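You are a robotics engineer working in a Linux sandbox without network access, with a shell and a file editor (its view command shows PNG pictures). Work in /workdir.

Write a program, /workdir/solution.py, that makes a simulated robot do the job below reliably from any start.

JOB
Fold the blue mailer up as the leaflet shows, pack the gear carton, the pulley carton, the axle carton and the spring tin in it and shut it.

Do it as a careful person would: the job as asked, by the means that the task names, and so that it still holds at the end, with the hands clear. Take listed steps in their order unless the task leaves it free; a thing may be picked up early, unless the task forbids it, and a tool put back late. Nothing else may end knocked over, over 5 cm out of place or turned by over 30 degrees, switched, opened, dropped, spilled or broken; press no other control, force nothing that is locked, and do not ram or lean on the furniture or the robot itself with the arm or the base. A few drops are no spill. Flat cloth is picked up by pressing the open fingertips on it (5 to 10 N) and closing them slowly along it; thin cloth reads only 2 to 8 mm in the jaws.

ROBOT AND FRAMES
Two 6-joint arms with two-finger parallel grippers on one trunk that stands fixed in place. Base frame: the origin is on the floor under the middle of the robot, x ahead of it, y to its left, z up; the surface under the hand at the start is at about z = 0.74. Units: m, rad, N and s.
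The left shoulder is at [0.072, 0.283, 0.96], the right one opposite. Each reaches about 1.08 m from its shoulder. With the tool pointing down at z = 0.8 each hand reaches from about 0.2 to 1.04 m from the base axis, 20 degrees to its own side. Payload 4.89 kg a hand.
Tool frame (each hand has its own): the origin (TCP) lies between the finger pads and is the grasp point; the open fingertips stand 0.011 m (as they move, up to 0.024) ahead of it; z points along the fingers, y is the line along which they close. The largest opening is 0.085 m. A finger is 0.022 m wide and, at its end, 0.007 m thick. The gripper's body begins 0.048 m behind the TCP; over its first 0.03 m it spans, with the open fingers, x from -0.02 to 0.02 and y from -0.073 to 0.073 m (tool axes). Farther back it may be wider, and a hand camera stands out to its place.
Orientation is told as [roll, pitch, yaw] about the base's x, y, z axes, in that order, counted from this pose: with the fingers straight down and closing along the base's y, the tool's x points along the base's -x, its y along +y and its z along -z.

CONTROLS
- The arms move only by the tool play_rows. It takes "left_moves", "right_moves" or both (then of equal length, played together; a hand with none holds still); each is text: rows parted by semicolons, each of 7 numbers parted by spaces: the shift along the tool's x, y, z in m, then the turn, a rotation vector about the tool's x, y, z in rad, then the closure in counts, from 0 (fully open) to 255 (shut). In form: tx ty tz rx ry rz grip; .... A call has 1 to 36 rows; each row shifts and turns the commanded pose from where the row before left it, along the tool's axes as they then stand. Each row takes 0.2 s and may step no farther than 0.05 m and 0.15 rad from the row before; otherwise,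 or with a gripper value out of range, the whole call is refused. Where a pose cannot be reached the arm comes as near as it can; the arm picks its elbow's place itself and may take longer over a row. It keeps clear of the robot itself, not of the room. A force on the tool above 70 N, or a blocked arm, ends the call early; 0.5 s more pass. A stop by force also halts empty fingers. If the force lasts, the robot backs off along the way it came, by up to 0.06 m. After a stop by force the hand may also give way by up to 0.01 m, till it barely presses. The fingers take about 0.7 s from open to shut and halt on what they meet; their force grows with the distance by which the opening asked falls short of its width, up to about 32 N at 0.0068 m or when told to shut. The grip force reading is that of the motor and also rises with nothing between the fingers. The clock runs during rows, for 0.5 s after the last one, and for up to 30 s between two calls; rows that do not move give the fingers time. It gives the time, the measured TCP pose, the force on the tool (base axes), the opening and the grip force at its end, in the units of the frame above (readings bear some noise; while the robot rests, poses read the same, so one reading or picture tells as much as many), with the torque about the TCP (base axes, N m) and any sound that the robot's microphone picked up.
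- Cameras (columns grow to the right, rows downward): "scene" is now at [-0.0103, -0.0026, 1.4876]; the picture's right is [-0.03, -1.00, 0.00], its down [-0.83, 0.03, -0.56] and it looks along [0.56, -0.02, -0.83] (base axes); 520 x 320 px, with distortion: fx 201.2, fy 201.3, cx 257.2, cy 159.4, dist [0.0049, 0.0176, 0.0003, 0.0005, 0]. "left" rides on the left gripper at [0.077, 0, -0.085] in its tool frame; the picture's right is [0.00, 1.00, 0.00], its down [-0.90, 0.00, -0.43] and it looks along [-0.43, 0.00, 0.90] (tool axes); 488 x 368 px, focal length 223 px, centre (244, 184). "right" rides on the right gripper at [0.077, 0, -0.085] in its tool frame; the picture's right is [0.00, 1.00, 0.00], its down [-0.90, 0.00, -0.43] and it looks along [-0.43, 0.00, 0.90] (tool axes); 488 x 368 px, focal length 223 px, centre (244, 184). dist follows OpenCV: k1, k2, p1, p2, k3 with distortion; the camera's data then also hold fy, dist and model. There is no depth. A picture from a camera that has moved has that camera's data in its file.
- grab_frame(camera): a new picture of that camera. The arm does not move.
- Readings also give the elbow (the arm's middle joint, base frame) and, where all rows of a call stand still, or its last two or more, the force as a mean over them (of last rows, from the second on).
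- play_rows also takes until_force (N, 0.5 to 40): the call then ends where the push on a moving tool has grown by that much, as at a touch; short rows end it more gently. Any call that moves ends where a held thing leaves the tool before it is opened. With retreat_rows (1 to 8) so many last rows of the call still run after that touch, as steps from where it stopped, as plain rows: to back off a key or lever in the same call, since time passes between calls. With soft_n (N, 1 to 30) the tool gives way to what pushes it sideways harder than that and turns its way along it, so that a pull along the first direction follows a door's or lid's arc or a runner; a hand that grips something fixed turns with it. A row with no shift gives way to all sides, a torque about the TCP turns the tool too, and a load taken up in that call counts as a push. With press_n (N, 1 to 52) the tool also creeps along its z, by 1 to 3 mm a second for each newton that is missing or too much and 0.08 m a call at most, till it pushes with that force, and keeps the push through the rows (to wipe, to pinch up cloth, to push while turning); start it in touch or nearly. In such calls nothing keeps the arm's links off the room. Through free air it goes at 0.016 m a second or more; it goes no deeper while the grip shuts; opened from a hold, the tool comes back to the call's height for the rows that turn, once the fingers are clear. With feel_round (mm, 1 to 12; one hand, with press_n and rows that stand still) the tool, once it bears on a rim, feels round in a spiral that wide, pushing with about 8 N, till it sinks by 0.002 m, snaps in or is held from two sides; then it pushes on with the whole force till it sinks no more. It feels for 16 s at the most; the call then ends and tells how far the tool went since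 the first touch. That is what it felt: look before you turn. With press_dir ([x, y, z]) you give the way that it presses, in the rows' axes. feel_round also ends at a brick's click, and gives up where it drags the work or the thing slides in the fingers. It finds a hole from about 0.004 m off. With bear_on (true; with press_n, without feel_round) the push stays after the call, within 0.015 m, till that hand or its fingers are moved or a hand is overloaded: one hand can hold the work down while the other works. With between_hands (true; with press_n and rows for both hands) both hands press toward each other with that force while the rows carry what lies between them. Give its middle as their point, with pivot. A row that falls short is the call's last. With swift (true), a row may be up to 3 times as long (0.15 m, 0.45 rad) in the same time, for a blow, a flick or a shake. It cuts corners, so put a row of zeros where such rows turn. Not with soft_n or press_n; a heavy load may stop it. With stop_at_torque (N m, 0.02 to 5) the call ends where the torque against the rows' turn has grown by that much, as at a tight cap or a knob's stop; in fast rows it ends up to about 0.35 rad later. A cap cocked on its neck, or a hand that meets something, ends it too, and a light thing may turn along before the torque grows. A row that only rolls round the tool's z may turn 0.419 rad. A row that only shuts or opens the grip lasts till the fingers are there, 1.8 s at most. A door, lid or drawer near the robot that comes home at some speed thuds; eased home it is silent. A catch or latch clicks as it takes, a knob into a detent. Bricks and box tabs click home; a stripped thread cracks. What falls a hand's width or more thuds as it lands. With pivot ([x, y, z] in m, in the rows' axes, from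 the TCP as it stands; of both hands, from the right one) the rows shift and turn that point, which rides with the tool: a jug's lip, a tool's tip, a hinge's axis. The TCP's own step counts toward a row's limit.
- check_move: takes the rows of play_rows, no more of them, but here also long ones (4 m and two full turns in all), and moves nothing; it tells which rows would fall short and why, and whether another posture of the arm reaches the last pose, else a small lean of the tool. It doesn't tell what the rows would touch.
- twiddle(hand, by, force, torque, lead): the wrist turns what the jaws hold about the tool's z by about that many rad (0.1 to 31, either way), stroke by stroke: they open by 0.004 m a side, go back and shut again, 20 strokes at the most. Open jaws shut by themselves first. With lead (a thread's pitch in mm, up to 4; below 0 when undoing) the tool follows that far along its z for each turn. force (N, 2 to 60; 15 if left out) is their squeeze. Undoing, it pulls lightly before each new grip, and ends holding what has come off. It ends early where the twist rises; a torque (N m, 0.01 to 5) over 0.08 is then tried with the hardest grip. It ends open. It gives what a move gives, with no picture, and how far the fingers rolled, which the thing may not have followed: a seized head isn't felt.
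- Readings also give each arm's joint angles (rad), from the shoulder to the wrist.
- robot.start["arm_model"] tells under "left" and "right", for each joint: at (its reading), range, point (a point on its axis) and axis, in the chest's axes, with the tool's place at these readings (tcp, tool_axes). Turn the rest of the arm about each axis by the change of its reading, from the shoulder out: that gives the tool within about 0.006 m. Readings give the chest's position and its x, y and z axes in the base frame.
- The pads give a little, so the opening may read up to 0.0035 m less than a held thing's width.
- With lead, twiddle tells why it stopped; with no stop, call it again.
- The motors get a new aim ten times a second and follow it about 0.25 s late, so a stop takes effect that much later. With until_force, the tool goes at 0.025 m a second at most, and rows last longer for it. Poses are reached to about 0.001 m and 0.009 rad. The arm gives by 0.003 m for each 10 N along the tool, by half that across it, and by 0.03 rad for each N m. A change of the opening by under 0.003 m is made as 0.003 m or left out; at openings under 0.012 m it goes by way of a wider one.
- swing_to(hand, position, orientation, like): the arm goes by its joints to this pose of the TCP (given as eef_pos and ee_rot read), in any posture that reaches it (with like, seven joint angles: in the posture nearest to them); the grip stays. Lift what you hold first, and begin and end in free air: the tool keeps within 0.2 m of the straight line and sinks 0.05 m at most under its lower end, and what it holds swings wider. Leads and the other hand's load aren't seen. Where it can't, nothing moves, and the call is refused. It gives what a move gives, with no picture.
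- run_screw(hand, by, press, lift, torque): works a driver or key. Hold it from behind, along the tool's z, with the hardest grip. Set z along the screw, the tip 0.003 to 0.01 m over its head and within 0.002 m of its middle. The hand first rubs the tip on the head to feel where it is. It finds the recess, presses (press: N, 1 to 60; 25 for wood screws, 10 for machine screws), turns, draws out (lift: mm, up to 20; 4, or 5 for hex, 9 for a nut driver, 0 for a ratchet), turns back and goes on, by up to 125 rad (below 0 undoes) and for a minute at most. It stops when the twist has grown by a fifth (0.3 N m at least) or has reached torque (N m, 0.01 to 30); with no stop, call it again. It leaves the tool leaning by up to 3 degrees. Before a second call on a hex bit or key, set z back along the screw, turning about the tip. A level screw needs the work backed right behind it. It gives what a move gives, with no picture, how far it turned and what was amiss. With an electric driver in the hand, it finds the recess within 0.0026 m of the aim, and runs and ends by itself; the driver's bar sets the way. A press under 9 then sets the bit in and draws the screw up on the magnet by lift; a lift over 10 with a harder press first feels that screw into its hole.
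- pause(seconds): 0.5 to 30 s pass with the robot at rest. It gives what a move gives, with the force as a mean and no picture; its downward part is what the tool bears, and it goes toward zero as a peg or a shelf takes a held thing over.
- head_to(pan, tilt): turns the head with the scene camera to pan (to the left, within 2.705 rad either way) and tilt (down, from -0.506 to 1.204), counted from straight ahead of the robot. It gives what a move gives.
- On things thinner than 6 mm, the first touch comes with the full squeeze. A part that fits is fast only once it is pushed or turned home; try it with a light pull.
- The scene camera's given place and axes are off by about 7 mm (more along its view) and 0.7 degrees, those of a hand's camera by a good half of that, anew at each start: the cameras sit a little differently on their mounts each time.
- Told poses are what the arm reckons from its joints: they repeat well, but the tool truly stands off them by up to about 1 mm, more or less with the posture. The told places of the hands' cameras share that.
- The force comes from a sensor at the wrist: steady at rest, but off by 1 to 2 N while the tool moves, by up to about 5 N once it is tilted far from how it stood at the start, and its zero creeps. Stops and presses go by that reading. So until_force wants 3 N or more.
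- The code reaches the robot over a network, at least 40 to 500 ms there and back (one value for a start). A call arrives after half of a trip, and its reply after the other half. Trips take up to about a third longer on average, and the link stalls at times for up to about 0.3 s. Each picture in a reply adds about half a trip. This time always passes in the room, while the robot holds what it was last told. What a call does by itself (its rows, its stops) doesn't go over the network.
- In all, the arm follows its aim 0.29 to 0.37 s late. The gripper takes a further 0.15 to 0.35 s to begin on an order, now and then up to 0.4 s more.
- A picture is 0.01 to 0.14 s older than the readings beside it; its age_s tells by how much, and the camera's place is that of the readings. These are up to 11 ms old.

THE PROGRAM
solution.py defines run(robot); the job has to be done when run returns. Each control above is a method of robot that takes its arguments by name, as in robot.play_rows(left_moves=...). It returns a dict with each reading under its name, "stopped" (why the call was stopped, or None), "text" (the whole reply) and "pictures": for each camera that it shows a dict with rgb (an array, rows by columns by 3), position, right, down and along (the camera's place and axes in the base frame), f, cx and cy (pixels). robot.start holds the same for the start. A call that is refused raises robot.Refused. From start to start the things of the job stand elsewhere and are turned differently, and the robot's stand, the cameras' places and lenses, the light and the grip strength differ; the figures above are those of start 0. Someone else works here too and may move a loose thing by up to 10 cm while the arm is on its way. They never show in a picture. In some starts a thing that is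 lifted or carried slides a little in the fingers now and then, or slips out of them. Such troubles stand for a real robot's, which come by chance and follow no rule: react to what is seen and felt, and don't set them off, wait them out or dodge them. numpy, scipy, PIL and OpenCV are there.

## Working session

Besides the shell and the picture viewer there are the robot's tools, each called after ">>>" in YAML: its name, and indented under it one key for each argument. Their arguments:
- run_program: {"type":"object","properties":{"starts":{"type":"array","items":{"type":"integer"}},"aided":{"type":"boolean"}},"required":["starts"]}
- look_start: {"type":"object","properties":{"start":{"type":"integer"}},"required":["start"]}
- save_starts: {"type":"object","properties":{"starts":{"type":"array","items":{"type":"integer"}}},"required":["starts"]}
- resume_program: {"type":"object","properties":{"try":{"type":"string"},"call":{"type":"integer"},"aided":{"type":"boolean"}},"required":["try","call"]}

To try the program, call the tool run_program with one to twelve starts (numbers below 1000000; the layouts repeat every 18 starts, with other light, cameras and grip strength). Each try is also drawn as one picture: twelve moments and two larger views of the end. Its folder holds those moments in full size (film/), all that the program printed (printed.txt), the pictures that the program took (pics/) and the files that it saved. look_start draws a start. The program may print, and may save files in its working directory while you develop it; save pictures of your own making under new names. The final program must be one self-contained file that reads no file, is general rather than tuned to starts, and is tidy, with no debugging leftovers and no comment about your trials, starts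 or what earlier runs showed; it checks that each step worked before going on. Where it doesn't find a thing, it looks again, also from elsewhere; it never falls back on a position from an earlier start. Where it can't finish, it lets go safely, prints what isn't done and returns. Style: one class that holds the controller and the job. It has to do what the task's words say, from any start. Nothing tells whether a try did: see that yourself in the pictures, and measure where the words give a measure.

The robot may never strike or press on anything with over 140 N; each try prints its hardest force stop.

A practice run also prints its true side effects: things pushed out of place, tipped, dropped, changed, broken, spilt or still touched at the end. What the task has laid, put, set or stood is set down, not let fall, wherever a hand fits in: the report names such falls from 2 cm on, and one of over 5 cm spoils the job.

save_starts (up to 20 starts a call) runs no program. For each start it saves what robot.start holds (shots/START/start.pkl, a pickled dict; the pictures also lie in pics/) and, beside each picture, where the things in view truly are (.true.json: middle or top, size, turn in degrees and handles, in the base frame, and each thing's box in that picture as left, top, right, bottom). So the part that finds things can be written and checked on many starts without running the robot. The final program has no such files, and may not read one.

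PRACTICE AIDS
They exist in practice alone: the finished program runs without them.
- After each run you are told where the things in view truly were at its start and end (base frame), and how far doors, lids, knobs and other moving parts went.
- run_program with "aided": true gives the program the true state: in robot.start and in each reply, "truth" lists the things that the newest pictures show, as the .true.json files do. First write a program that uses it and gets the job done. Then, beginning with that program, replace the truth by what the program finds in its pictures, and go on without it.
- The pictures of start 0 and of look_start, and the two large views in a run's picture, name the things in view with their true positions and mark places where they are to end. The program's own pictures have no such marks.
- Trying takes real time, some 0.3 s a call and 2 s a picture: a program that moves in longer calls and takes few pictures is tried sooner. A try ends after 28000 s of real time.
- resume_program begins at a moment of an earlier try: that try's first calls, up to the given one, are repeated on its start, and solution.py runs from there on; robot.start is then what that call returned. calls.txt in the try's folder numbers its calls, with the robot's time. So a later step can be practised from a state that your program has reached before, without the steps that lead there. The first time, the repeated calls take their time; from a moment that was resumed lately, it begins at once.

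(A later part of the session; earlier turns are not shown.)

```bash
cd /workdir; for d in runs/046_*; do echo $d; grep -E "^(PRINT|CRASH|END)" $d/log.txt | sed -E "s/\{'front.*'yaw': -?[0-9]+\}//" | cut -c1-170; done
```

```text
runs/046_start72
PRINT The mailer is folded, packed and shut.
END sim 1155 {'front': 89, 'back': 91, 'lid': 92, 'low': 90, 'lr': 92, 'liw': 87, 'lw': 93, 'row': 90, 'rr': 94, 'riw': 86, 'rw': 92} {'g': '-55 25 12', 'p': '-60 -23 12'
runs/046_start73
PRINT Mishap in packing the axle carton: the axle carton was not found.
PRINT Mishap in packing the axle carton: the axle carton was not found.
PRINT Mishap in packing the axle carton: the axle carton was not found.
PRINT Mishap in packing the axle carton: the axle carton was not found.
PRINT Mishap in packing the axle carton: the axle carton was not found.
PRINT Mishap in packing the axle carton: the axle carton was not found.
PRINT Giving up: packing the axle carton did not work
PRINT Not done: packing the axle carton, packing the spring tin, checking the contents, shutting the lid
END sim 1573  {'g': '-56 33 13', 'p': '-61 -17 13', 'a': '-58 107 9', 's': '-148 -121 10'}
runs/046_start75
PRINT Mishap in lifting the back wall: the right hand did not get through: out of reach.
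PRINT Mishap in lifting the back wall: the left hand did not get through: out of reach.
PRINT Mishap in lifting the back wall: the left hand did not get through: stopped in row 9 (right hand): the force on the tool passed its limit at 78 N (the readings are 
PRINT Mishap in lifting the back wall: the left hand did not get through: stopped in row 3 (right hand): the force on the tool passed its limit at 70 N (the readings are 
PRINT Mishap in raising the front wall: the left hand did not get through: out of reach.
PRINT Mishap in raising the front wall: the left hand did not get through: out of reach.
PRINT Mishap in packing the spring tin: the spring tin was not found.
PRINT Mishap in packing the spring tin: the spring tin was not found.
PRINT Mishap in packing the spring tin: the spring tin was not found.
PRINT Mishap in packing the spring tin: the spring tin was not found.
PRINT Mishap in packing the spring tin: the spring tin was not found.
PRINT Mishap in packing the spring tin: the spring tin was not found.
PRINT Giving up: packing the spring tin did not work
PRINT Not done: packing the spring tin, checking the contents, shutting the lid
END sim 2120 {'x': 598, 'y': -27, 'yaw': -92} {'g': '-55 26 12', 'p': '-59 -27 12', 'a': '39 35 11', 's': '-81 116 9'}
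runs/046_start77
PRINT Mishap in folding the right wing: the fold did not stay.
PRINT Mishap in folding the right wing: the fold did not stay.
PRINT Mishap in folding the left wing: the fold did not stay.
PRINT Mishap in packing the gear carton: the gear carton was not where it had been.
PRINT Mishap in packing the gear carton: the gear carton was not where it had been.
PRINT Mishap in packing the gear carton: the gear carton was not where it had been.
PRINT Mishap in packing the gear carton: a finger came down on something beside the gear carton.
PRINT Mishap in packing the gear carton: a finger came down on something beside the gear carton.
PRINT Mishap in packing the gear carton: the mailer was lost from sight.
PRINT Giving up: packing the gear carton did not work
PRINT Not done: packing the gear carton, packing the pulley carton, packing the axle carton, packing the spring tin, checking the contents, shutting the lid
END sim 1403 {'row': 90, 'x': 571, 'y': 56, 'yaw': -112} {'g': '-141 -49 9', 'p': '246 -40 9', 'a': '-212 88 8', 's': '-123 -182 9'}
runs/046_start78
PRINT Mishap in folding the left front ear: the fold did not stay.
PRINT The mailer is folded, packed and shut.
END sim 1137 {'front': 90, 'back': 91, 'lid': 92, 'low': 90, 'lr': 93, 'liw': 86, 'lw': 92, 'row': 90, 'rr': 93, 'riw': 86, 'rw': 92} {'g': '-54 24 13', 'p': '-59 -23 13'
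runs/046_start79
PRINT Mishap in packing the spring tin: the spring tin slipped out of the jaws.
PRINT The mailer is folded, packed and shut.
END sim 985 {'front': 89, 'back': 91, 'lid': 92, 'low': 90, 'lr': 92, 'liw': 87, 'lw': 92, 'row': 90, 'rr': 94, 'riw': 86, 'rw': 92} {'g': '-57 27 12', 'p': '-61 -22 12',
runs/046_start82
PRINT The mailer is folded, packed and shut.
END sim 978 {'front': 90, 'back': 91, 'lid': 92, 'low': 90, 'lr': 92, 'liw': 87, 'lw': 92, 'row': 90, 'rr': 93, 'riw': 87, 'rw': 92} {'g': '-55 26 12', 'p': '-58 -24 12',
runs/046_start83
PRINT The mailer is folded, packed and shut.
END sim 1098 {'front': 89, 'back': 91, 'lid': 92, 'low': 90, 'lr': 93, 'liw': 86, 'lw': 93, 'row': 90, 'rr': 93, 'riw': 86, 'rw': 90} {'g': '-55 28 13', 'p': '-60 -25 13'
runs/046_start84
PRINT Mishap in folding the left front ear: the fold did not stay.
PRINT The mailer is folded, packed and shut.
END sim 1302 {'front': 90, 'back': 91, 'lid': 92, 'low': 90, 'lr': 92, 'liw': 87, 'lw': 93, 'row': 90, 'rr': 92, 'riw': 87, 'rw': 92} {'g': '-57 25 12', 'p': '-62 -23 12'
runs/046_start85
PRINT The mailer is folded, packed and shut.
END sim 1198 {'front': 90, 'back': 91, 'lid': 92, 'low': 90, 'lr': 92, 'liw': 87, 'lw': 92, 'row': 90, 'rr': 94, 'riw': 86, 'rw': 92} {'g': '-52 30 12', 'p': '-60 -24 12'
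runs/046_start86
PRINT The mailer is folded, packed and shut.
END sim 942 {'front': 89, 'back': 91, 'lid': 92, 'low': 90, 'lr': 92, 'liw': 87, 'lw': 91, 'row': 90, 'rr': 94, 'riw': 86, 'rw': 91} {'g': '-56 26 12', 'p': '-60 -22 12',
runs/046_start88
PRINT Mishap in packing the pulley carton: the jaws did not close on the pulley carton.
PRINT The mailer is folded, packed and shut.
END sim 994 {'front': 90, 'back': 91, 'lid': 92, 'low': 90, 'lr': 93, 'liw': 87, 'lw': 91, 'row': 90, 'rr': 93, 'riw': 86, 'rw': 93} {'g': '-55 25 11', 'p': '-59 -24 11',
```

```bash
cd /workdir; grep -nE "^(===|PLAN|ITEM|PRINT|TRK)" runs/046_start77/log.txt | awk -F: '$1>0' | cut -c1-200 | sed -E 's/ (front|back|lid|tuck|l[a-z]+|r[a-z]+)=(8[5-9]|9[0-4])\??( |$)/ /g' | sed -n '/=== 11/,$p' | cut -c1-170
```

```text
385:=== 11 folding the right wing  call 443 sim 836 real 1669 cpu 62 mem 198
398:TRK #459 0.7s sh0.64 @ 583 69 -93 err 0.9 -0.0 1.0 back=91 lid=6(-2) lbe=90? lr=93 rfe=90(+3) row=90 riw=87 rw=5(+8) BAD rw 
399:PRINT Mishap in folding the right wing: the fold did not stay.
407:TRK #469 0.8s sh0.63 @ 582 69 -93 err 1.4 0.4 -0.2 back=90? lid=6(-2) tuck=-1(+4) lbe=90? lr=93 rfe=90(+3) row=90 riw=87 rw=5(+4)  
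410:ITEM #474 gear carton NONE  tilt0 z749
411:ITEM #474 pulley carton 47 -197 193 err 3.7 -0.6 0.0 tilt0 z749
412:ITEM #474 axle carton NONE  tilt0 z748
413:ITEM #474 spring tin NONE  tilt0 z749
414:=== again
415:TRK #477 0.1s sh0.71 @ 583 69 -93 err 2.0 -0.3 -0.2 back=90? lid=5? tuck=3? lbe=90? lr=92? rfe=93? row=90? riw=87? rw=5(+4)  
416:PLAN right side 0 583 69 -93 -> 583 69 -93 0.0s
419:TRK #482 0.1s sh0.64 @ 582 70 -93 err 1.5 0.5 -0.2 back=91 lid=6 tuck=-1(+4) lbe=90? lr=93 rfe=93? row=90 riw=87 rw=5(+4)  
424:TRK #489 0.1s sh0.63 @ 583 70 -93 err 1.1 0.1 1.2 back=91 lid=6 tuck=3? lbe=90? lr=93 rfe=90(+3) row=90 riw=87 rw=5(+4)  
437:TRK #505 0.6s sh0.64 @ 587 77 -91 err 0.9 0.4 0.9 back=91 lid=7 tuck=3? lbe=90? lr=93 rfe=90(+3) row=90 rr=95(-3) riw=85(+2) rw=38(+6) BAD rw 
438:PRINT Mishap in folding the right wing: the fold did not stay.
446:TRK #515 0.7s sh0.61 @ 586 77 -92 err 1.5 0.4 0.2 back=90? lid=7 tuck=-1(+4) lbe=90? lr=93 rfe=90(+3) row=90 rr=95(-3) riw=85(+2) rw=38(+5)  
449:ITEM #520 gear carton NONE  tilt0 z749
450:ITEM #520 pulley carton 50 -202 192 err 3.7 -0.6 0.0 tilt0 z749
451:ITEM #520 axle carton NONE  tilt0 z748
452:ITEM #520 spring tin NONE  tilt0 z749
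453:=== again
454:TRK #523 0.1s sh0.68 @ 587 77 -92 err 2.3 -0.1 0.3 back=90? lid=5? tuck=3? lbe=90? lr=92? rfe=93? row=90? riw=87? rw=38(+4)  
455:PLAN right side 0 587 77 -92 -> 587 77 -92 0.0s
458:TRK #528 0.1s sh0.60 @ 587 77 -92 err 1.6 0.1 0.2 back=91 lid=7 tuck=-1(+4) lbe=90? lr=93 rfe=93? row=90 rr=95(-3) riw=85(+2) rw=38(+5)  
463:TRK #535 0.1s sh0.61 @ 589 77 -91 err 1.0 0.4 0.9 back=91 lid=6 tuck=3? lbe=90? lr=93 rfe=90(+3) row=90? rr=94(-2) rw=38(+5)  
476:TRK #551 0.6s sh0.58 @ 591 77 -91 err 0.7 0.3 0.6 back=90 lid=1(+3) tuck=3? lbe=90? lr=93 rfe=90(+3) row=90? rr=94(-2) rw=94(-3)  
477:=== 12 folding the left wing  call 551 sim 1036 real 2056 cpu 69 mem 198
481:TRK #557 0.1s sh0.57 @ 590 78 -92 err 1.3 0.4 0.0 back=90? lid=1 tuck=-1(+4) lbe=90? lr=93 rfe=90(+3) row=90 rr=94(-2) rw=94(-3)  
482:PLAN lid flaps 0 590 78 -92 -> 590 78 -92 0.0s
485:TRK #562 0.1s sh0.59 @ 590 79 -92 err 1.4 0.5 -0.0 back=90? lbe=90? lr=93 rfe=93? row=90 rr=94(-2) rw=94(-4)  
490:TRK #569 0.1s sh0.63 @ 590 79 -92 err 1.1 0.9 -0.2 back=90 lfe=90(+2) low=90 liw=87 lw=-3? rfe=90(+3) row=90 rr=94(-2) rw=94(-4)  
503:TRK #585 0.6s sh0.61 @ 590 80 -92 err -0.5 0.7 -1.6 back=91 lid=7(-4) tuck=3? lfe=90(+2) low=90? liw=85(+2) lw=12 rfe=90(+3) row=90(-2) riw=86 rw=94(-4)  
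504:PRINT Mishap in folding the left wing: the fold did not stay.
512:TRK #595 0.7s sh0.60 @ 591 79 -91 err 1.2 0.4 0.3 back=92? lid=6(-3) lfe=90(+2) low=90 lr=94(-2) liw=85(+2) lw=12(-2) rfe=90(+3) row=90 riw=86 rw=94(-4)  
515:ITEM #600 gear carton NONE  tilt0 z749
516:ITEM #600 pulley carton 49 -208 191 err 3.7 -0.6 0.0 tilt0 z749
517:ITEM #600 axle carton NONE  tilt0 z748
518:ITEM #600 spring tin NONE  tilt0 z749
519:=== again
520:TRK #603 0.1s sh0.67 @ 592 79 -91 err 2.3 0.3 0.1 back=92? lid=3? lbe=90? lr=92? lw=11? rbe=90? rr=92? rw=90?  
521:PLAN lid flaps 0 592 79 -91 -> 592 79 -91 0.0s
524:TRK #608 0.1s sh0.59 @ 591 79 -91 err 1.4 0.2 0.4 back=91(+2) lid=6(-4) lbe=90? lr=94(-2) liw=85(+2) lw=12(-2) rbe=90? rr=94 rw=94(-4)  
529:TRK #615 0.1s sh0.64 @ 593 80 -91 err 0.6 0.6 -0.1 back=91 lid=6(-3) lfe=90(+2) low=91? lr=94(-2) liw=85(+2) lw=12(-2) rfe=90(+3) row=90 riw=86 rw=94(-4)  
543:TRK #632 0.6s sh0.60 @ 594 80 -91 err 0.1 0.9 -0.1 back=90 lfe=90(+2) low=91? lr=94(-2) lw=92? rfe=90(+3) row=90 riw=86 rw=94(-4)  
544:=== 13 creasing the tuck flap  call 632 sim 1170 real 2383 cpu 73 mem 198
552:TRK #643 0.6s sh0.60 @ 595 80 -91 err 0.1 0.9 -0.3 back=89(+3) lid=-33? tuck=50? lfe=90(+2) low=90 lr=94(-2) lw=92? rfe=90(+3) row=90(-2) riw=86  
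553:=== 14 packing the gear carton  call 643 sim 1196 real 2455 cpu 74 mem 198
557:TRK #649 0.1s sh0.60 @ 596 79 -91 err 1.7 0.3 -0.2 back=91? lid=-33? tuck=50 lfe=90(+2) low=90 lr=94(-2) lw=92 rfe=90(+3) row=90 riw=86 rw=94(-4)  
558:PLAN packing 0 596 79 -91 -> 596 79 -91 0.0s
561:TRK #654 0.1s sh0.59 @ 596 79 -91 err 1.8 0.2 -0.1 back=91? lid=-34? tuck=50 lbe=90? lr=94(-2) lw=92 rbe=90? rr=93 rw=94(-5)  
562:TRK #657 0.1s sh0.60 @ 596 79 -91 err 1.8 0.1 -0.1 back=91? lid=-34? tuck=50 lbe=90? lr=94(-2) lw=92 rbe=90? rr=93 rw=94(-5) BAD rw 
564:ITEM #660 gear carton NONE  tilt0 z749
568:ITEM #665 gear carton -99 143 205 err 1.7 1.4 0.0 tilt0 z749
570:PRINT Mishap in packing the gear carton: the gear carton was not where it had been.
577:TRK #675 0.1s sh0.59 @ 595 80 -92 err 1.2 0.8 0.2 back=92? lid=-34? tuck=48 lbe=90? lr=94(-2) lw=92 rbe=90? rr=93 rw=94(-6) BAD rw 
580:ITEM #680 gear carton NONE  tilt0 z749
581:ITEM #680 pulley carton 53 -211 192 err 3.7 -0.6 0.0 tilt0 z749
582:ITEM #680 axle carton NONE  tilt0 z748
583:ITEM #680 spring tin NONE  tilt0 z749
584:=== again
585:TRK #683 0.1s sh0.67 @ 596 80 -92 err 2.0 1.0 -0.2 back=92? lid=-33? tuck=49? lbe=90? lr=92? lw=91? rbe=90? rr=92? rw=88?  
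586:PLAN packing 0 596 80 -92 -> 596 80 -92 0.0s
589:TRK #688 0.1s sh0.60 @ 595 80 -92 err 1.3 0.7 0.2 back=90(+3) lid=-28(-6) tuck=48 lbe=90? lr=94(-2) lw=92 rbe=90? rr=93 rw=94(-6) BAD lid,rw 
590:TRK #691 0.1s sh0.59 @ 595 80 -92 err 1.3 0.6 0.2 back=92? lid=-33? tuck=48 lbe=90? lr=94(-2) lw=92 rbe=90? rr=93 rw=94(-6) BAD rw 
592:ITEM #694 gear carton NONE  tilt0 z749
596:ITEM #699 gear carton -98 142 206 err 1.7 -0.6 0.0 tilt0 z749
598:PRINT Mishap in packing the gear carton: the gear carton was not where it had been.
605:TRK #709 0.1s sh0.59 @ 585 76 -90 err 1.6 -0.3 -0.4 back=93? lid=-33? tuck=49 lbe=90? lr=94(-2) lw=92 rbe=90 rr=93 rw=94(-6) BAD rw 
608:ITEM #714 gear carton NONE  tilt0 z749
609:ITEM #714 pulley carton 44 -202 190 err 3.7 -0.6 0.0 tilt0 z749
610:ITEM #714 axle carton NONE  tilt0 z748
611:ITEM #714 spring tin NONE  tilt0 z749
612:=== again
613:TRK #717 0.1s sh0.66 @ 585 76 -90 err 2.3 -0.5 -0.4 back=93? lid=-33? tuck=49? lbe=90? lr=92? lw=91? rbe=90? rr=92? rw=88?  
614:PLAN packing 0 585 76 -90 -> 585 76 -90 0.0s
617:TRK #722 0.1s sh0.58 @ 585 75 -90 err 1.6 -0.6 -0.2 back=90(+4) lid=-26(-6) tuck=49 lbe=90? lr=94(-2) lw=92 rbe=90? rr=93 rw=94(-5) BAD lid,rw 
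618:TRK #725 0.1s sh0.59 @ 585 76 -90 err 1.5 -0.4 -0.3 back=93? lid=-32? tuck=49 lbe=90? lr=94(-2) lw=92 rbe=90? rr=93 rw=94(-5) BAD rw 
620:ITEM #728 gear carton NONE  tilt0 z749
624:ITEM #733 gear carton -99 156 206 err 1.7 -0.6 2.0 tilt0 z749
626:PRINT Mishap in packing the gear carton: the gear carton was not where it had been.
633:TRK #743 0.1s sh0.58 @ 597 83 -98 err 1.6 -0.2 0.5 back=92? lid=-33? tuck=47(+2) lbe=90? lr=94(-2) lw=92 rfe=90(+3) row=90 riw=86 rw=94(-6) BAD rw 
636:ITEM #748 gear carton NONE  tilt0 z749
637:ITEM #748 pulley carton 77 -206 198 err 3.7 -0.6 0.0 tilt0 z749
638:ITEM #748 axle carton NONE  tilt0 z748
639:ITEM #748 spring tin NONE  tilt0 z749
640:=== again
641:TRK #751 0.1s sh0.65 @ 597 81 -98 err 2.2 -1.6 0.5 back=92? lid=-33? tuck=49? lbe=90? lr=92? lw=90? rbe=90? rr=92? rw=87?  
642:PLAN packing 0 597 81 -98 -> 597 81 -98 0.0s
645:TRK #756 0.1s sh0.58 @ 597 83 -98 err 1.7 -0.1 0.3 back=90(+3) lid=-26(-6) tuck=47(+2) lbe=90? lr=94(-2) lw=92(-2) rbe=90? rr=93 rw=94(-7) BAD 
646:TRK #759 0.1s sh0.58 @ 597 83 -98 err 1.6 0.0 0.3 back=92? lid=-33? tuck=47(+2) lbe=90? lr=94(-2) lw=92 rbe=90? rr=93 rw=94(-7) BAD rw 
648:ITEM #762 gear carton -109 130 212 err 0.7 -0.6 0.0 tilt0 z749
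650:ITEM #764 gear carton -110 130 212 err 1.7 0.4 0.0 tilt0 z749
653:PRINT Mishap in packing the gear carton: a finger came down on something beside the gear carton.
661:TRK #776 0.7s sh0.27 @ 657 50 -98 err 64.2 -9.7 3.9 back=90(+2) lid=-11(-22) tuck=47 lbe=90? lr=93(-2) lw=86(+4) rbe=90? rr=93 rw=94(-7) BAD li
664:ITEM #781 gear carton NONE  tilt0 z749
665:ITEM #781 pulley carton 56 -269 198 err 3.7 -0.6 0.0 tilt0 z749
666:ITEM #781 axle carton NONE  tilt0 z748
667:ITEM #781 spring tin NONE  tilt0 z749
668:=== again
669:TRK #784 0.6s sh0.38 @ 662 46 -100 err 68.5 -14.2 1.7 back=92? lid=-33? tuck=48? lbe=90? lr=92? lw=90? rbe=90? rr=92? rw=86? BAD x,y 
670:PLAN packing 5 662 46 -100 -> 612 26 -75 1.9s
672:ITEM #787 gear carton -142 55 214 err 1.7 0.4 0.0 tilt0 z749
674:ITEM #789 gear carton -142 55 214 err 1.7 0.4 0.0 tilt0 z749
677:PRINT Mishap in packing the gear carton: a finger came down on something beside the gear carton.
685:TRK #801 0.7s sh0.17 @ 662 46 -100 err 90.5 -10.2 11.7 back=90 lid=-10(-23) tuck=48 lbe=90? lr=93(-2) lw=74(+17) rbe=90? rr=92? rw=94(-7) BAD 
688:TRK #806 0.6s sh0.27 @ 624 81 -160 err 52.5 25.1 -47.9 back=91? lid=-34? tuck=48? lbe=90? lr=92? lw=90? rbe=90? rr=92? rw=86? BAD x,y,yaw 
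691:ITEM #811 gear carton NONE  tilt0 z749
692:ITEM #811 pulley carton 243 -38 260 err 3.7 -0.6 0.0 tilt0 z749
693:ITEM #811 axle carton -213 89 302 err 1.7 -0.6 -6.0 BAD tilt0 z748
694:ITEM #811 spring tin NONE  tilt0 z749
695:=== again
696:TRK #814 0.6s sh0.28 @ 624 81 -160 err 52.5 25.1 -47.9 back=91? lid=-34? tuck=48? lbe=90? lr=92? lw=90? rbe=90? rr=92? rw=86? BAD x,y,yaw L
697:TRK #817 0.6s sh0.28 @ 624 81 -160 err 52.5 25.1 -47.9 back=91? lid=-34? tuck=48? lbe=90? lr=92? lw=90? rbe=90? rr=92? rw=86? BAD x,y,yaw L
698:PRINT Mishap in packing the gear carton: the mailer was lost from sight.
699:PRINT Giving up: packing the gear carton did not work
704:PRINT Not done: packing the gear carton, packing the pulley carton, packing the axle carton, packing the spring tin, checking the contents, shutting the lid
```

View /workdir/runs/046_start77/film.png

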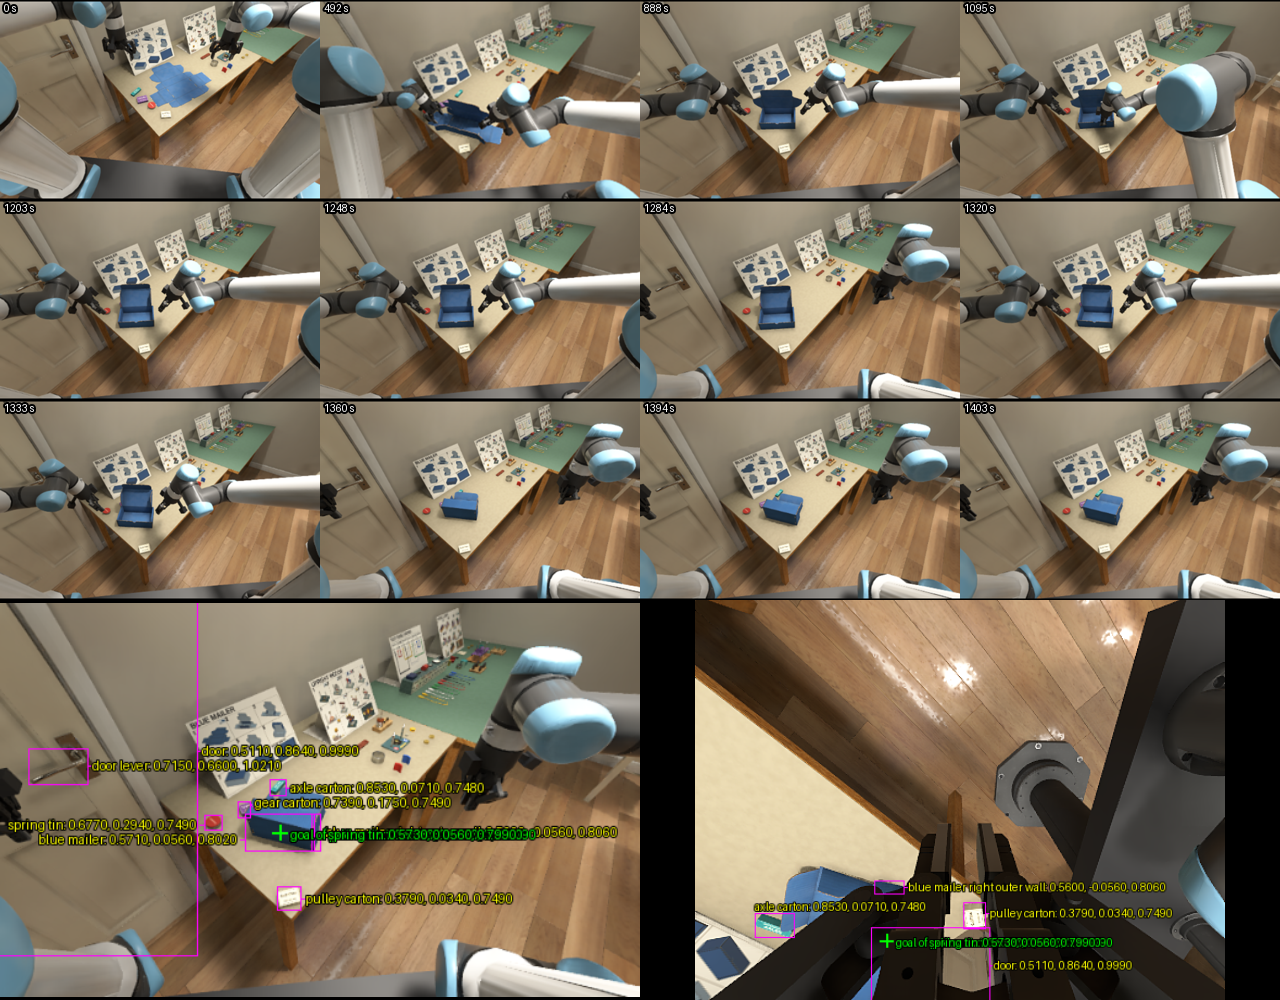

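```bash
cd /workdir; L=runs/046_start77/log.txt; grep -E "^(===|PLAN|TRK)" $L | sed -n '/=== 3/,/=== 11/p' | grep -oE "^(=== .{25}|PLAN.*|TRK #[0-9]+)| (back|lid)=[^ ]+" | tr '\n' ' ' | sed 's/===/\n===/g' | cut -c1-400; echo; sed -n '386,397p;425,436p;491,502p' $L | cut -c1-110; for d in runs/046_*; do echo -n "$d "; grep -B1 "=== 11" $d/log.txt | head -1 | grep -oE " (back|lid)=[^ ]+" | tr '\n' ' '; echo; done
```

```text
=== 3 squaring the back wall  TRK #199  back=65?  lid=13? PLAN lid 12 611 -63 -62 -> 531 37 -112 3.2s PLAN lid 10 611 -63 -62 -> 541 17 -112 3.2s TRK #230  back=62  lid=13(-2) PLAN lid 3 554 -1 -102 -> 534 29 -112 3.6s TRK #242  back=61  lid=13(-2) PLAN lid 0 536 30 -112 -> 536 30 -112 0.0s TRK #247  back=62?  lid=11? TRK #253  back=61  lid=12? TRK #261  back=92  lid=18? 
=== 4 straightening the lid   TRK #271  back=88 
=== 5 folding the right back  TRK #277  back=87? PLAN right ears 0 536 31 -112 -> 536 31 -112 0.0s TRK #282  back=87? TRK #289  back=86 TRK #298  back=83 
=== 6 folding the right front TRK #306  back=83 
=== 7 folding the left back e TRK #312  back=84? PLAN left side 0 537 31 -112 -> 537 31 -112 0.0s TRK #317  back=84? TRK #324  back=83 TRK #333  back=83 
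=== 8 folding the left front  TRK #341  back=83 
=== 9 rolling the left wall   TRK #377  back=88 
=== 10 rolling the right wall TRK #383  back=87? PLAN right side 4 539 30 -112 -> 579 70 -92 2.2s TRK #395  back=88 PLAN right side 0 580 69 -92 -> 580 69 -92 0.0s TRK #400  back=87? TRK #407  back=88 TRK #443  back=89 
=== 11 folding the right wing 

#444 fold_wing R 225.1 50.1 220.8 e -0.1 0.1 0.7 F -0 -0 0 w60 o 2 -2 30 
#445 fold_wing R 132.3 113.8 136.0 e 0.2 -0.5 0.6 F -0 -1 2 w60 o 2 -2 29 
#446 fold_wing R 98.4 44.7 136.2 e 1.7 0.5 1.8 F 2 2 3 w62 o 1 -2 29 
#447 fold_wing R 88.9 42.2 136.2 e 1.6 0.1 2.1 F 5 3 5 w50 o 0 -4 28 
#448 fold_wing R 81.0 44.3 136.3 e 2.4 0.3 2.3 F 6 -1 7 w44 o 1 -2 29 
#449 fold_wing R 72.3 46.4 134.7 e 0.7 -0.2 0.5 F 3 2 3 w36 o -2 -2 29 
#450 fold_wing R 66.4 48.6 134.3 e 0.1 -0.3 0.2 F 2 1 4 w31 o -1 -1 29 
#451 fold_wing R 63.0 50.9 133.9 e 0.7 -0.7 -0.2 F -0 0 2 w27 o -1 -0 29 
#452 fold_wing R 60.5 53.4 133.8 e 1.1 -0.9 -0.4 F -0 1 3 w22 o -1 -0 29 
#454 fold_wing R 99.5 51.4 134.5 e -0.5 0.2 0.3 F -2 2 3 w62 o 2 -3 29 
#455 fold_wing R 225.1 20.3 220.3 e 0.1 0.3 0.3 F 0 1 1 w62 o 2 -2 29 
#456 perch R 169.8 -70.3 200.7 e -0.2 -0.3 0.6 F -0 1 2 w85 o 2 -2 29 
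#490 fold_wing R 225.2 49.6 220.4 e 0.2 -0.5 0.5 F -1 0 1 w60 o 1 -6 31 
#491 fold_wing R 132.2 105.0 139.0 e 0.3 -0.4 0.6 F -0 -1 1 w60 o 3 -4 31 
#492 fold_wing R 99.1 38.3 134.2 e 2.3 1.2 1.3 F 6 2 3 w62 o 1 -4 30 
#493 fold_wing R 91.9 36.2 134.7 e 4.3 1.3 2.0 F 11 1 5 w53 o -1 -2 29 
#494 fold_wing R 85.7 37.8 136.0 e 6.8 1.0 3.0 F 19 2 8 w48 o -6 -1 28 
#495 fold_wing R 78.5 40.9 137.3 e 6.3 1.5 4.2 F 17 2 11 w41 o -5 1 27 
#496 fold_wing R 71.0 41.9 137.7 e 4.0 0.0 4.3 F 12 -4 14 w38 o -4 3 26 
#497 fold_wing R 65.8 42.5 137.8 e 2.9 -2.0 4.2 F 8 -7 13 w36 o -4 3 27 
#498 fold_wing R 63.6 45.0 138.1 e 3.2 -2.2 4.1 F 8 -9 14 w36 o -3 4 27 
#500 fold_wing R 100.8 44.7 133.3 e 0.5 0.5 -0.2 F -0 1 3 w63 o -3 -2 26 
#501 fold_wing R 225.3 19.5 219.7 e 0.4 -0.5 -0.3 F 0 0 0 w62 o -1 -1 26 
#502 perch R 169.0 -70.5 200.2 e -1.1 -0.5 0.1 F 0 1 1 w85 o -1 -1 26 
#570 fold_wing L -224.9 49.2 219.9 e 0.1 -0.7 -0.2 F 2 0 1 w60 o 0 -5 29 
#571 fold_wing L -132.3 110.9 135.5 e -0.3 -0.6 0.1 F 5 1 3 w60 o 1 -4 29 
#572 fold_wing L -98.5 42.6 135.7 e -1.8 0.2 1.2 F 1 2 4 w62 o 2 -4 28 
#573 fold_wing L -89.6 40.5 135.6 e -2.0 0.0 1.2 F -2 3 5 w52 o 2 -4 27 
#574 fold_wing L -83.5 42.2 137.3 e -4.8 -0.1 3.0 F -10 2 8 w46 o 6 -3 31 
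#575 fold_wing L -78.5 44.7 138.4 e -6.5 -0.1 4.1 F -13 1 13 w39 o 6 -1 30 
#576 fold_wing L -69.8 48.5 137.1 e -3.5 1.2 2.9 F -4 4 11 w32 o 5 -2 30 
#577 fold_wing L -64.4 50.2 136.3 e -2.2 0.4 1.9 F -0 5 7 w26 o 5 -2 29 
#578 fold_wing L -60.9 52.0 135.6 e -1.6 -0.5 1.2 F 0 2 5 w22 o 5 -2 30 
#580 fold_wing L -99.5 49.3 134.7 e 0.6 -0.3 0.3 F 6 4 5 w62 o 0 -4 29 
#581 fold_wing L -224.6 19.6 218.9 e 0.4 -0.4 -1.0 F 0 0 1 w62 o -0 -3 28 
#582 perch L -169.3 -70.3 198.7 e 0.6 -0.4 -1.3 F 2 1 0 w85 o -2 -3 29 
runs/046_start72  back=89(-3)  lid=-3(+2) 
runs/046_start73  back=89(-2)  lid=-6(+4) 
runs/046_start75  back=89 
runs/046_start77  back=89 
runs/046_start78  back=89 
runs/046_start79  back=89(-2)  lid=-5(+4) 
runs/046_start82  back=89  lid=-3 
runs/046_start83  back=89(-2)  lid=-4(+2) 
runs/046_start84  back=89  lid=-3(+2) 
runs/046_start85  back=89  lid=-4(+3) 
runs/046_start86  back=89  lid=-6(+4) 
runs/046_start88  back=89  lid=-3 
```

```bash
cd /workdir; for s in 78 84; do L=runs/046_start$s/log.txt; sed -n '/=== 8/,/PRINT/p' $L | cut -c1-190;  grep -B1 "=== 8" $L | head -1 | cut -c1-200; done; L=runs/046_start75/log.txt; sed -n '/=== 1 /,/=== 3/p' $L | grep -E -B2 -A0 "^(PRINT|PLAN)" | grep -v "^--" | cut -c1-190
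```

```text
=== 8 folding the left front ear  call 213 sim 431 real 826 cpu 22 mem 196
#214 fold_ear L -127.5 -99.9 33.6 e 0.4 -0.0 -0.4 F -1 0 0 w0 o 2 -3 16 
#215 fold_ear L -71.9 -28.0 15.6 e -0.3 0.5 -0.4 F -1 0 0 w0 o 1 -2 17 
#217 fold_ear L -151.6 -23.4 108.7 e -0.4 0.5 -0.0 F -0 -0 -0 w0 o 1 -2 17 
#218 perch L -170.2 -68.6 200.1 e -0.2 1.4 0.0 F -1 0 -0 w85 o 3 -3 16 
TRK #221 0.6s sh0.58 @ 553 -130 -57 err -0.2 0.9 -0.2 front=90 back=85 lfe=88(-92) lbe=90? rfe=89(+4) rbe=89 BAD lfe 
PRINT Mishap in folding the left front ear: the fold did not stay.
TRK #213 0.5s sh0.58 @ 552 -130 -57 err -0.9 0.8 -0.1 front=90 back=85 lfe=-22 lbe=90? rfe=89(+3) rbe=89  
=== 8 folding the left front ear  call 244 sim 545 real 980 cpu 28 mem 203
#245 fold_ear L -128.9 -100.8 33.9 e -1.0 -0.9 -0.1 F -0 0 1 w0 o -2 -3 17 
#246 fold_ear L -72.8 -29.7 15.9 e -1.1 -1.2 -0.1 F -1 1 1 w0 o -1 -2 19 
#248 fold_ear L -152.0 -24.3 108.7 e -0.7 -0.3 0.0 F -1 0 0 w0 o 0 -2 18 
#249 perch L -170.0 -70.4 200.0 e 0.0 -0.4 0.0 F -0 0 -0 w85 o -0 -2 18 
TRK #252 0.6s sh0.59 @ 575 -153 -58 err -0.4 0.2 -0.5 front=90 back=84 lid=-2 lfe=90(-93) lbe=91? rfe=89(+3) rbe=88 BAD lfe 
PRINT Mishap in folding the left front ear: the fold did not stay.
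TRK #244 0.6s sh0.62 @ 574 -153 -58 err -1.1 0.2 -0.3 front=90 back=84 lid=-2 lfe=-24 lbe=91? rfe=89(+3) rbe=88  
=== 1 lifting the back wall  call 27 sim 67 real 84 cpu 5 mem 183
TRK #30 0.1s sh0.70 @ 668 -99 22 err 0.3 -0.3 0.2   
PLAN back wall 18 668 -99 22 -> 568 -159 -58 5.5s
ITEM #48 gear carton -274 188 -18 err 1.0 -2.7 0.0 tilt0 z749
#49 park L -48.9 525.6 299.8 e 1.6 -0.3 -0.2 F -0 0 -0 w0 o -0 0 -0 
PLAN back wall 16 668 -99 22 -> 568 -159 -58 5.4s
#52 drag_flat L 71.3 122.3 167.4 e 0.5 -1.0 -0.6 F 0 0 -1 w0 o 0 -0 -0 
TRK #55 0.8s sh0.67 @ 650 -145 -1 err 0.0 -0.7 0.3   
PLAN back wall 0 650 -145 -1 -> 650 -145 -1 0.0s
   ! right hand out of reach, approached as far as the arm can: row 5 (row 5: the arm would meet the other arm; short by 0.012 m and 0.0 rad)
#68 land R -117.0 240.9 45.9 e 5.7 0.9 20.9 F 0 0 -0 w0 o 20 3 49 out of reach
PRINT Mishap in lifting the back wall: the right hand did not get through: out of reach.
   ! left hand out of reach, approached as far as the arm can: row 1 (row 1: the arm would meet the other arm; short by 0.009 m and 0.0 rad)
#74 park L -175.0 0.1 177.7 e 44.4 -464.6 -132.7 F 0 0 -0 w70 o -0 0 -0 out of reach
PRINT Mishap in lifting the back wall: the left hand did not get through: out of reach.
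=== again
TRK #89 0.1s sh0.71 @ 650 -145 -1 err 1.0 0.0 0.2   
PLAN back wall 16 650 -145 -1 -> 520 -125 -66 5.5s
ITEM #107 gear carton -356 139 5 err 1.0 -3.7 0.0 tilt0 z749
#108 park L -230.7 463.7 300.4 e -0.8 -0.2 0.4 F 0 1 -0 w0 o -0 -0 0 
PLAN back wall 13 650 -145 -1 -> 520 -125 -66 4.6s
#111 drag_flat L 53.5 125.0 167.4 e -0.1 -0.0 -0.6 F -0 0 -0 w0 o -0 0 -0 
TRK #114 0.7s sh0.68 @ 614 -185 -23 err 0.1 -0.1 0.3   
PLAN back wall 0 614 -185 -23 -> 614 -185 -23 0.0s
   ! left hand out of reach, approached as far as the arm can: row 8 (row 8: the arm would meet the other arm; short by 0.004 m and 0.017 rad)
#115 perch L -117.3 14.2 193.9 e 53.6 85.7 -5.5 F -1 5 1 w85 o -2 -6 2 stopped in row 9 (right hand): the force on the tool passed its limit at 78 N (the readings are from after the
PRINT Mishap in lifting the back wall: the left hand did not get through: stopped in row 9 (right hand): the force on the tool passed its limit at 78 N (the readings are from after the stop)
   ! left hand out of reach, approached as far as the arm can: row 3 (row 3: the arm would meet the other arm; short by 0.022 m and 0.052 rad)
#120 perch L -144.5 -19.3 194.6 e 26.0 52.2 -5.1 F 0 1 0 w85 o -1 -1 0 stopped in row 3 (right hand): the force on the tool passed its limit at 70 N (the readings are from after the
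PRINT Mishap in lifting the back wall: the left hand did not get through: stopped in row 3 (right hand): the force on the tool passed its limit at 70 N (the readings are from after the stop)
=== again
TRK #137 0.1s sh0.70 @ 615 -184 -23 err 0.5 0.6 0.1   
PLAN back wall 0 615 -184 -23 -> 615 -184 -23 0.0s
#171 perch L -170.3 -66.3 195.9 e -0.5 3.8 -3.9 F -0 -0 0 w84 o -1 -1 0 out of reach
TRK #174 0.1s sh0.69 @ 613 -187 -23 err 0.4 -1.0 -0.2 back=69? lid=14?  
PLAN front wall 10 613 -187 -23 -> 513 -127 -68 3.7s
   ! left hand out of reach, approached as far as the arm can: row 1 (row 1: the arm would meet the other arm; short by 0.038 m and 0.0 rad)
#175 park L -169.9 -66.6 198.0 e 178.3 -425.9 -115.8 F -0 -0 0 w84 o -1 -0 1 out of reach
PRINT Mishap in raising the front wall: the left hand did not get through: out of reach.
   ! left hand out of reach, approached as far as the arm can: row 1 (row 1: the arm would meet the other arm; short by 0.036 m and 0.0 rad)
#185 park L -170.0 -66.9 200.5 e 178.1 -426.3 -113.3 F 0 -1 -0 w84 o -1 -1 0 out of reach
PRINT Mishap in raising the front wall: the left hand did not get through: out of reach.
=== again
TRK #202 0.1s sh0.69 @ 614 -187 -23 err 1.2 -0.6 -0.3 front=-3? back=69? lid=14?  
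PLAN front wall 15 614 -187 -23 -> 534 -47 -63 3.6s
ITEM #239 spring tin 1 257 7 err 0.0 -0.7 0.0 tilt0 z749
#240 park L -353.8 354.1 300.0 e -0.5 -1.7 0.0 F -0 1 -0 w0 o -0 -0 -0 
PLAN front wall 11 614 -187 -23 -> 524 -77 -63 3.6s
#243 drag_flat L -254.1 152.7 167.3 e -0.5 -1.3 -0.7 F 0 1 -0 w0 o 0 -0 -0 
TRK #246 0.6s sh0.72 @ 563 -128 -46 err 0.3 -0.3 0.2 back=64? lid=12?  
PLAN front wall 5 563 -128 -46 -> 533 -78 -61 3.5s
ITEM #266 pulley carton -326 165 132 err 0.0 -0.7 0.0 tilt0 z749
#267 park L -430.8 228.3 300.3 e 0.6 1.2 0.3 F -1 0 -0 w0 o -0 -0 -0 
PLAN front wall 5 563 -128 -46 -> 533 -78 -61 3.2s
#270 drag_flat L -244.7 70.2 169.0 e -0.1 0.6 1.0 F -1 0 -1 w0 o -1 -1 -0 
TRK #273 0.6s sh0.73 @ 539 -88 -58 err 0.3 -0.4 -0.0 back=63? lid=11?  
PLAN front wall 0 539 -88 -58 -> 539 -88 -58 0.0s
```

```bash
cd /workdir; cat tmp/lib.py | head -40; cat tmp/t2.py; cat tmp/t3.py
```

```text
import json,glob,pickle,time,sys,os
exec(''.join(open('/workdir/src/'+f).read() for f in sorted(os.listdir('/workdir/src')) if f[0] in 'abcdefg' and f.endswith('.py')))
np.set_printoptions(precision=2,suppress=True,linewidth=200)
class Fake:
    start=pickle.load(open('/workdir/shots/0/start.pkl','rb')); Refused=ValueError
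Job=lambda: MailerJob(Fake())
def fake(J,f,w=0):
    """view from a saved picture; own gripper derived from the camera's place"""
    d=json.load(open(f[:-4]+'.json')); d['rgb']=cv2.imread(f)[...,::-1]; cam=f[:-4].split('_')[-1]; r={}
    for h in SIDE: r.update({h+'_eef_pos':[0,-2*SIDE[h],2],h+'_ee_rot':[0,0,0],h+'_gripper_width':w/1000,h+'_elbow':[-.3,-SIDE[h],1.3]})
    if cam!='scene':
        A=np.array([d['right'],d['down'],d['along']]).T; T=np.array([[0,1,0],[-.904,0,-.428],[-.428,0,.904]]).T
        Q=A@T.T; r[cam+'_eef_pos']=np.array(d['position'])-Q@[.077,0,-.085]; r[cam+'_ee_rot']=Rotation.from_matrix(Q@POINTING_DOWN).as_euler('xyz')
    J.reply=r; return J.view_of(cam,d)
def draw(J,v,state,search=3,sc=2):
    im=cv2.resize(np.uint8(v['rgb'][...,::-1]*(0.6+0.4*v['clear'][...,None])+(1-v['clear'][...,None])*[0,40,0]),None,fx=sc,fy=sc,interpolation=cv2.INTER_CUBIC)
    ch,n,found,w=J.match_borders(v,state,search); p=J.project(v,J.border_points(state)[ch],state)
    for a,b,c in zip(p,found,w):
        ok=np.linalg.norm(a-b)<1
        cv2.circle(im,tuple(np.int32((a*sc+(sc-1)/2)*16)),20,(0,0,255) if c<.15 else (0,255,0) if ok else (0,255,255),-1,cv2.LINE_AA,4)
    return im
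def survey(s):
    d=f'/workdir/runs/034_start{s}/'; fs=sorted(glob.glob(d+'pics/*.png'))[4:]; out=[]
    for f in fs:
        if 'scene' in f and out: break
        out.append(f)
    return out[:11],pickle.load(open(d+'truth.pkl','rb'))
def unslim(v):
    v=dict(v); rgb=cv2.imdecode(v.pop('png'),1).astype(np.float32); v.update(rgb=rgb,blue=MailerJob.blueness(rgb),warmth=rgb[...,0]-0.4*rgb[...,2],clear=cv2.imdecode(v['clear'],0).astype(np.float32)/255); return v
def load(f):
    r=pickle.load(open(f,'rb')); r['views']=[unslim(v) for v in r['views']]; return r
def ck(d,i=None):
    J=Job(); c=pickle.load(open(sorted(glob.glob(d+'/ck*.pkl'))[-1] if i is None else d+'/ck%02d.pkl'%i,'rb'))
    for k in('state','table','items','table_colour'): setattr(J,k,c[k])
    return J
def shade(v): return np.uint8(v['rgb'][...,::-1]*(0.7+0.3*v['clear'][...,None])+(1-v['clear'][...,None])*[0,30,0])
def sheet(ims,nc=4,f='/workdir/tmp/a.png',size=(488,368)):
    ims=[cv2.resize(i,size,interpolation=cv2.INTER_AREA) for i in ims]
    while len(ims)%nc: ims.append(ims[0]*0)
    cv2.imwrite(f,np.vstack([np.hstack(ims[i:i+nc]) for i in range(0,len(ims),nc)]))
exec(open('/workdir/tmp/lib.py').read())
ims=[]
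for a in sys.argv[1:]:
    d,n,c=a.split(':'); R=load(glob.glob(f'runs/{d}/trk{int(n):04d}.pkl')[0]); J=Job(); J.state=R['after']
    st={**R['after'],**{k:v for k,v in R['true'].items() if k in CREASES and abs(v-R['after'][k])>5}}
    for k in c: ims.append(draw(J,R['views']['slr'.index(k)],st))
sheet(ims,2,size=(800,604))
exec(open('/workdir/tmp/lib.py').read())
d,n=sys.argv[1].split(':'); R=load(f'runs/{d}/trk{int(n):04d}.pkl'); J=Job(); J.state=dict(R['before']); J.expected=R['args'][0]
F=[]; f0=J.fit
J.fit=lambda *a:(F.append(f0(*a)),F[-1])[1]
J.track(R['views']); print(R['args'][0])
for f in F: print('%.1f sh%.2f'%(f.score,f.share),'area %.1f'%(sum(J.blue_area(v,f.state) for v in R['views'])/160),{k:round(f.state[k]) for k in R['args'][0]})
st={**R['after'],**{k:v for k,v in R['true'].items() if k in CREASES and abs(v-R['after'][k])>5}}
sheet([draw(J,R['views']['slr'.index(k)],s) for k in sys.argv[2] for s in (R['after'],st)],2,size=(760,573))
```

```bash
cd /workdir; python3 tmp/t3.py 046_start84:252 l; python3 tmp/t3.py 046_start78:221 sl; grep -c BAD runs/046_*/log.txt | tr '\n' ' '; cat runs/046_*/log.txt | grep "^TRK" | grep -oE "BAD [a-z,]+" | sort | uniq -c | sort -rn | head -20
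```

```text
{'left front ear': 89}
811.9 sh0.59 area 715.6 {'left front ear': 93}
808.5 sh0.59 area 715.5 {'left front ear': 70}
808.0 sh0.58 area 715.4 {'left front ear': 51}
806.8 sh0.56 area 715.4 {'left front ear': 32}
806.8 sh0.56 area 715.4 {'left front ear': 13}
818.8 sh0.58 area 717.1 {'left front ear': -3}
798.3 sh0.53 area 712.1 {'left front ear': -28}
{'left front ear': 89}
802.0 sh0.58 area 721.2 {'left front ear': 91}
798.6 sh0.57 area 721.2 {'left front ear': 70}
798.2 sh0.56 area 721.2 {'left front ear': 52}
796.9 sh0.54 area 721.2 {'left front ear': 33}
796.8 sh0.54 area 721.2 {'left front ear': 14}
806.5 sh0.56 area 722.1 {'left front ear': -3}
796.0 sh0.53 area 719.4 {'left front ear': -23}
runs/046_start72/log.txt:3 runs/046_start73/log.txt:2 runs/046_start75/log.txt:3 runs/046_start77/log.txt:19 runs/046_start78/log.txt:12 runs/046_start79/log.txt:2 runs/046_start82/log.txt:1 runs/046_start83/log.txt:22 runs/046_start84/log.txt:1 runs/046_start85/log.txt:2 runs/046_start86/log.txt:6 runs/046_start88/log.txt:0      21 BAD rr,riw
      9 BAD rw
      6 BAD rfe
      3 BAD x,y,yaw
      3 BAD lid,rw
      2 BAD lfe
      1 BAD y
      1 BAD x,y
      1 BAD tuck
      1 BAD riw
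      1 BAD lid,rw,x,y,yaw
      1 BAD lid,lw,rw,x,y,yaw
      1 BAD back
```

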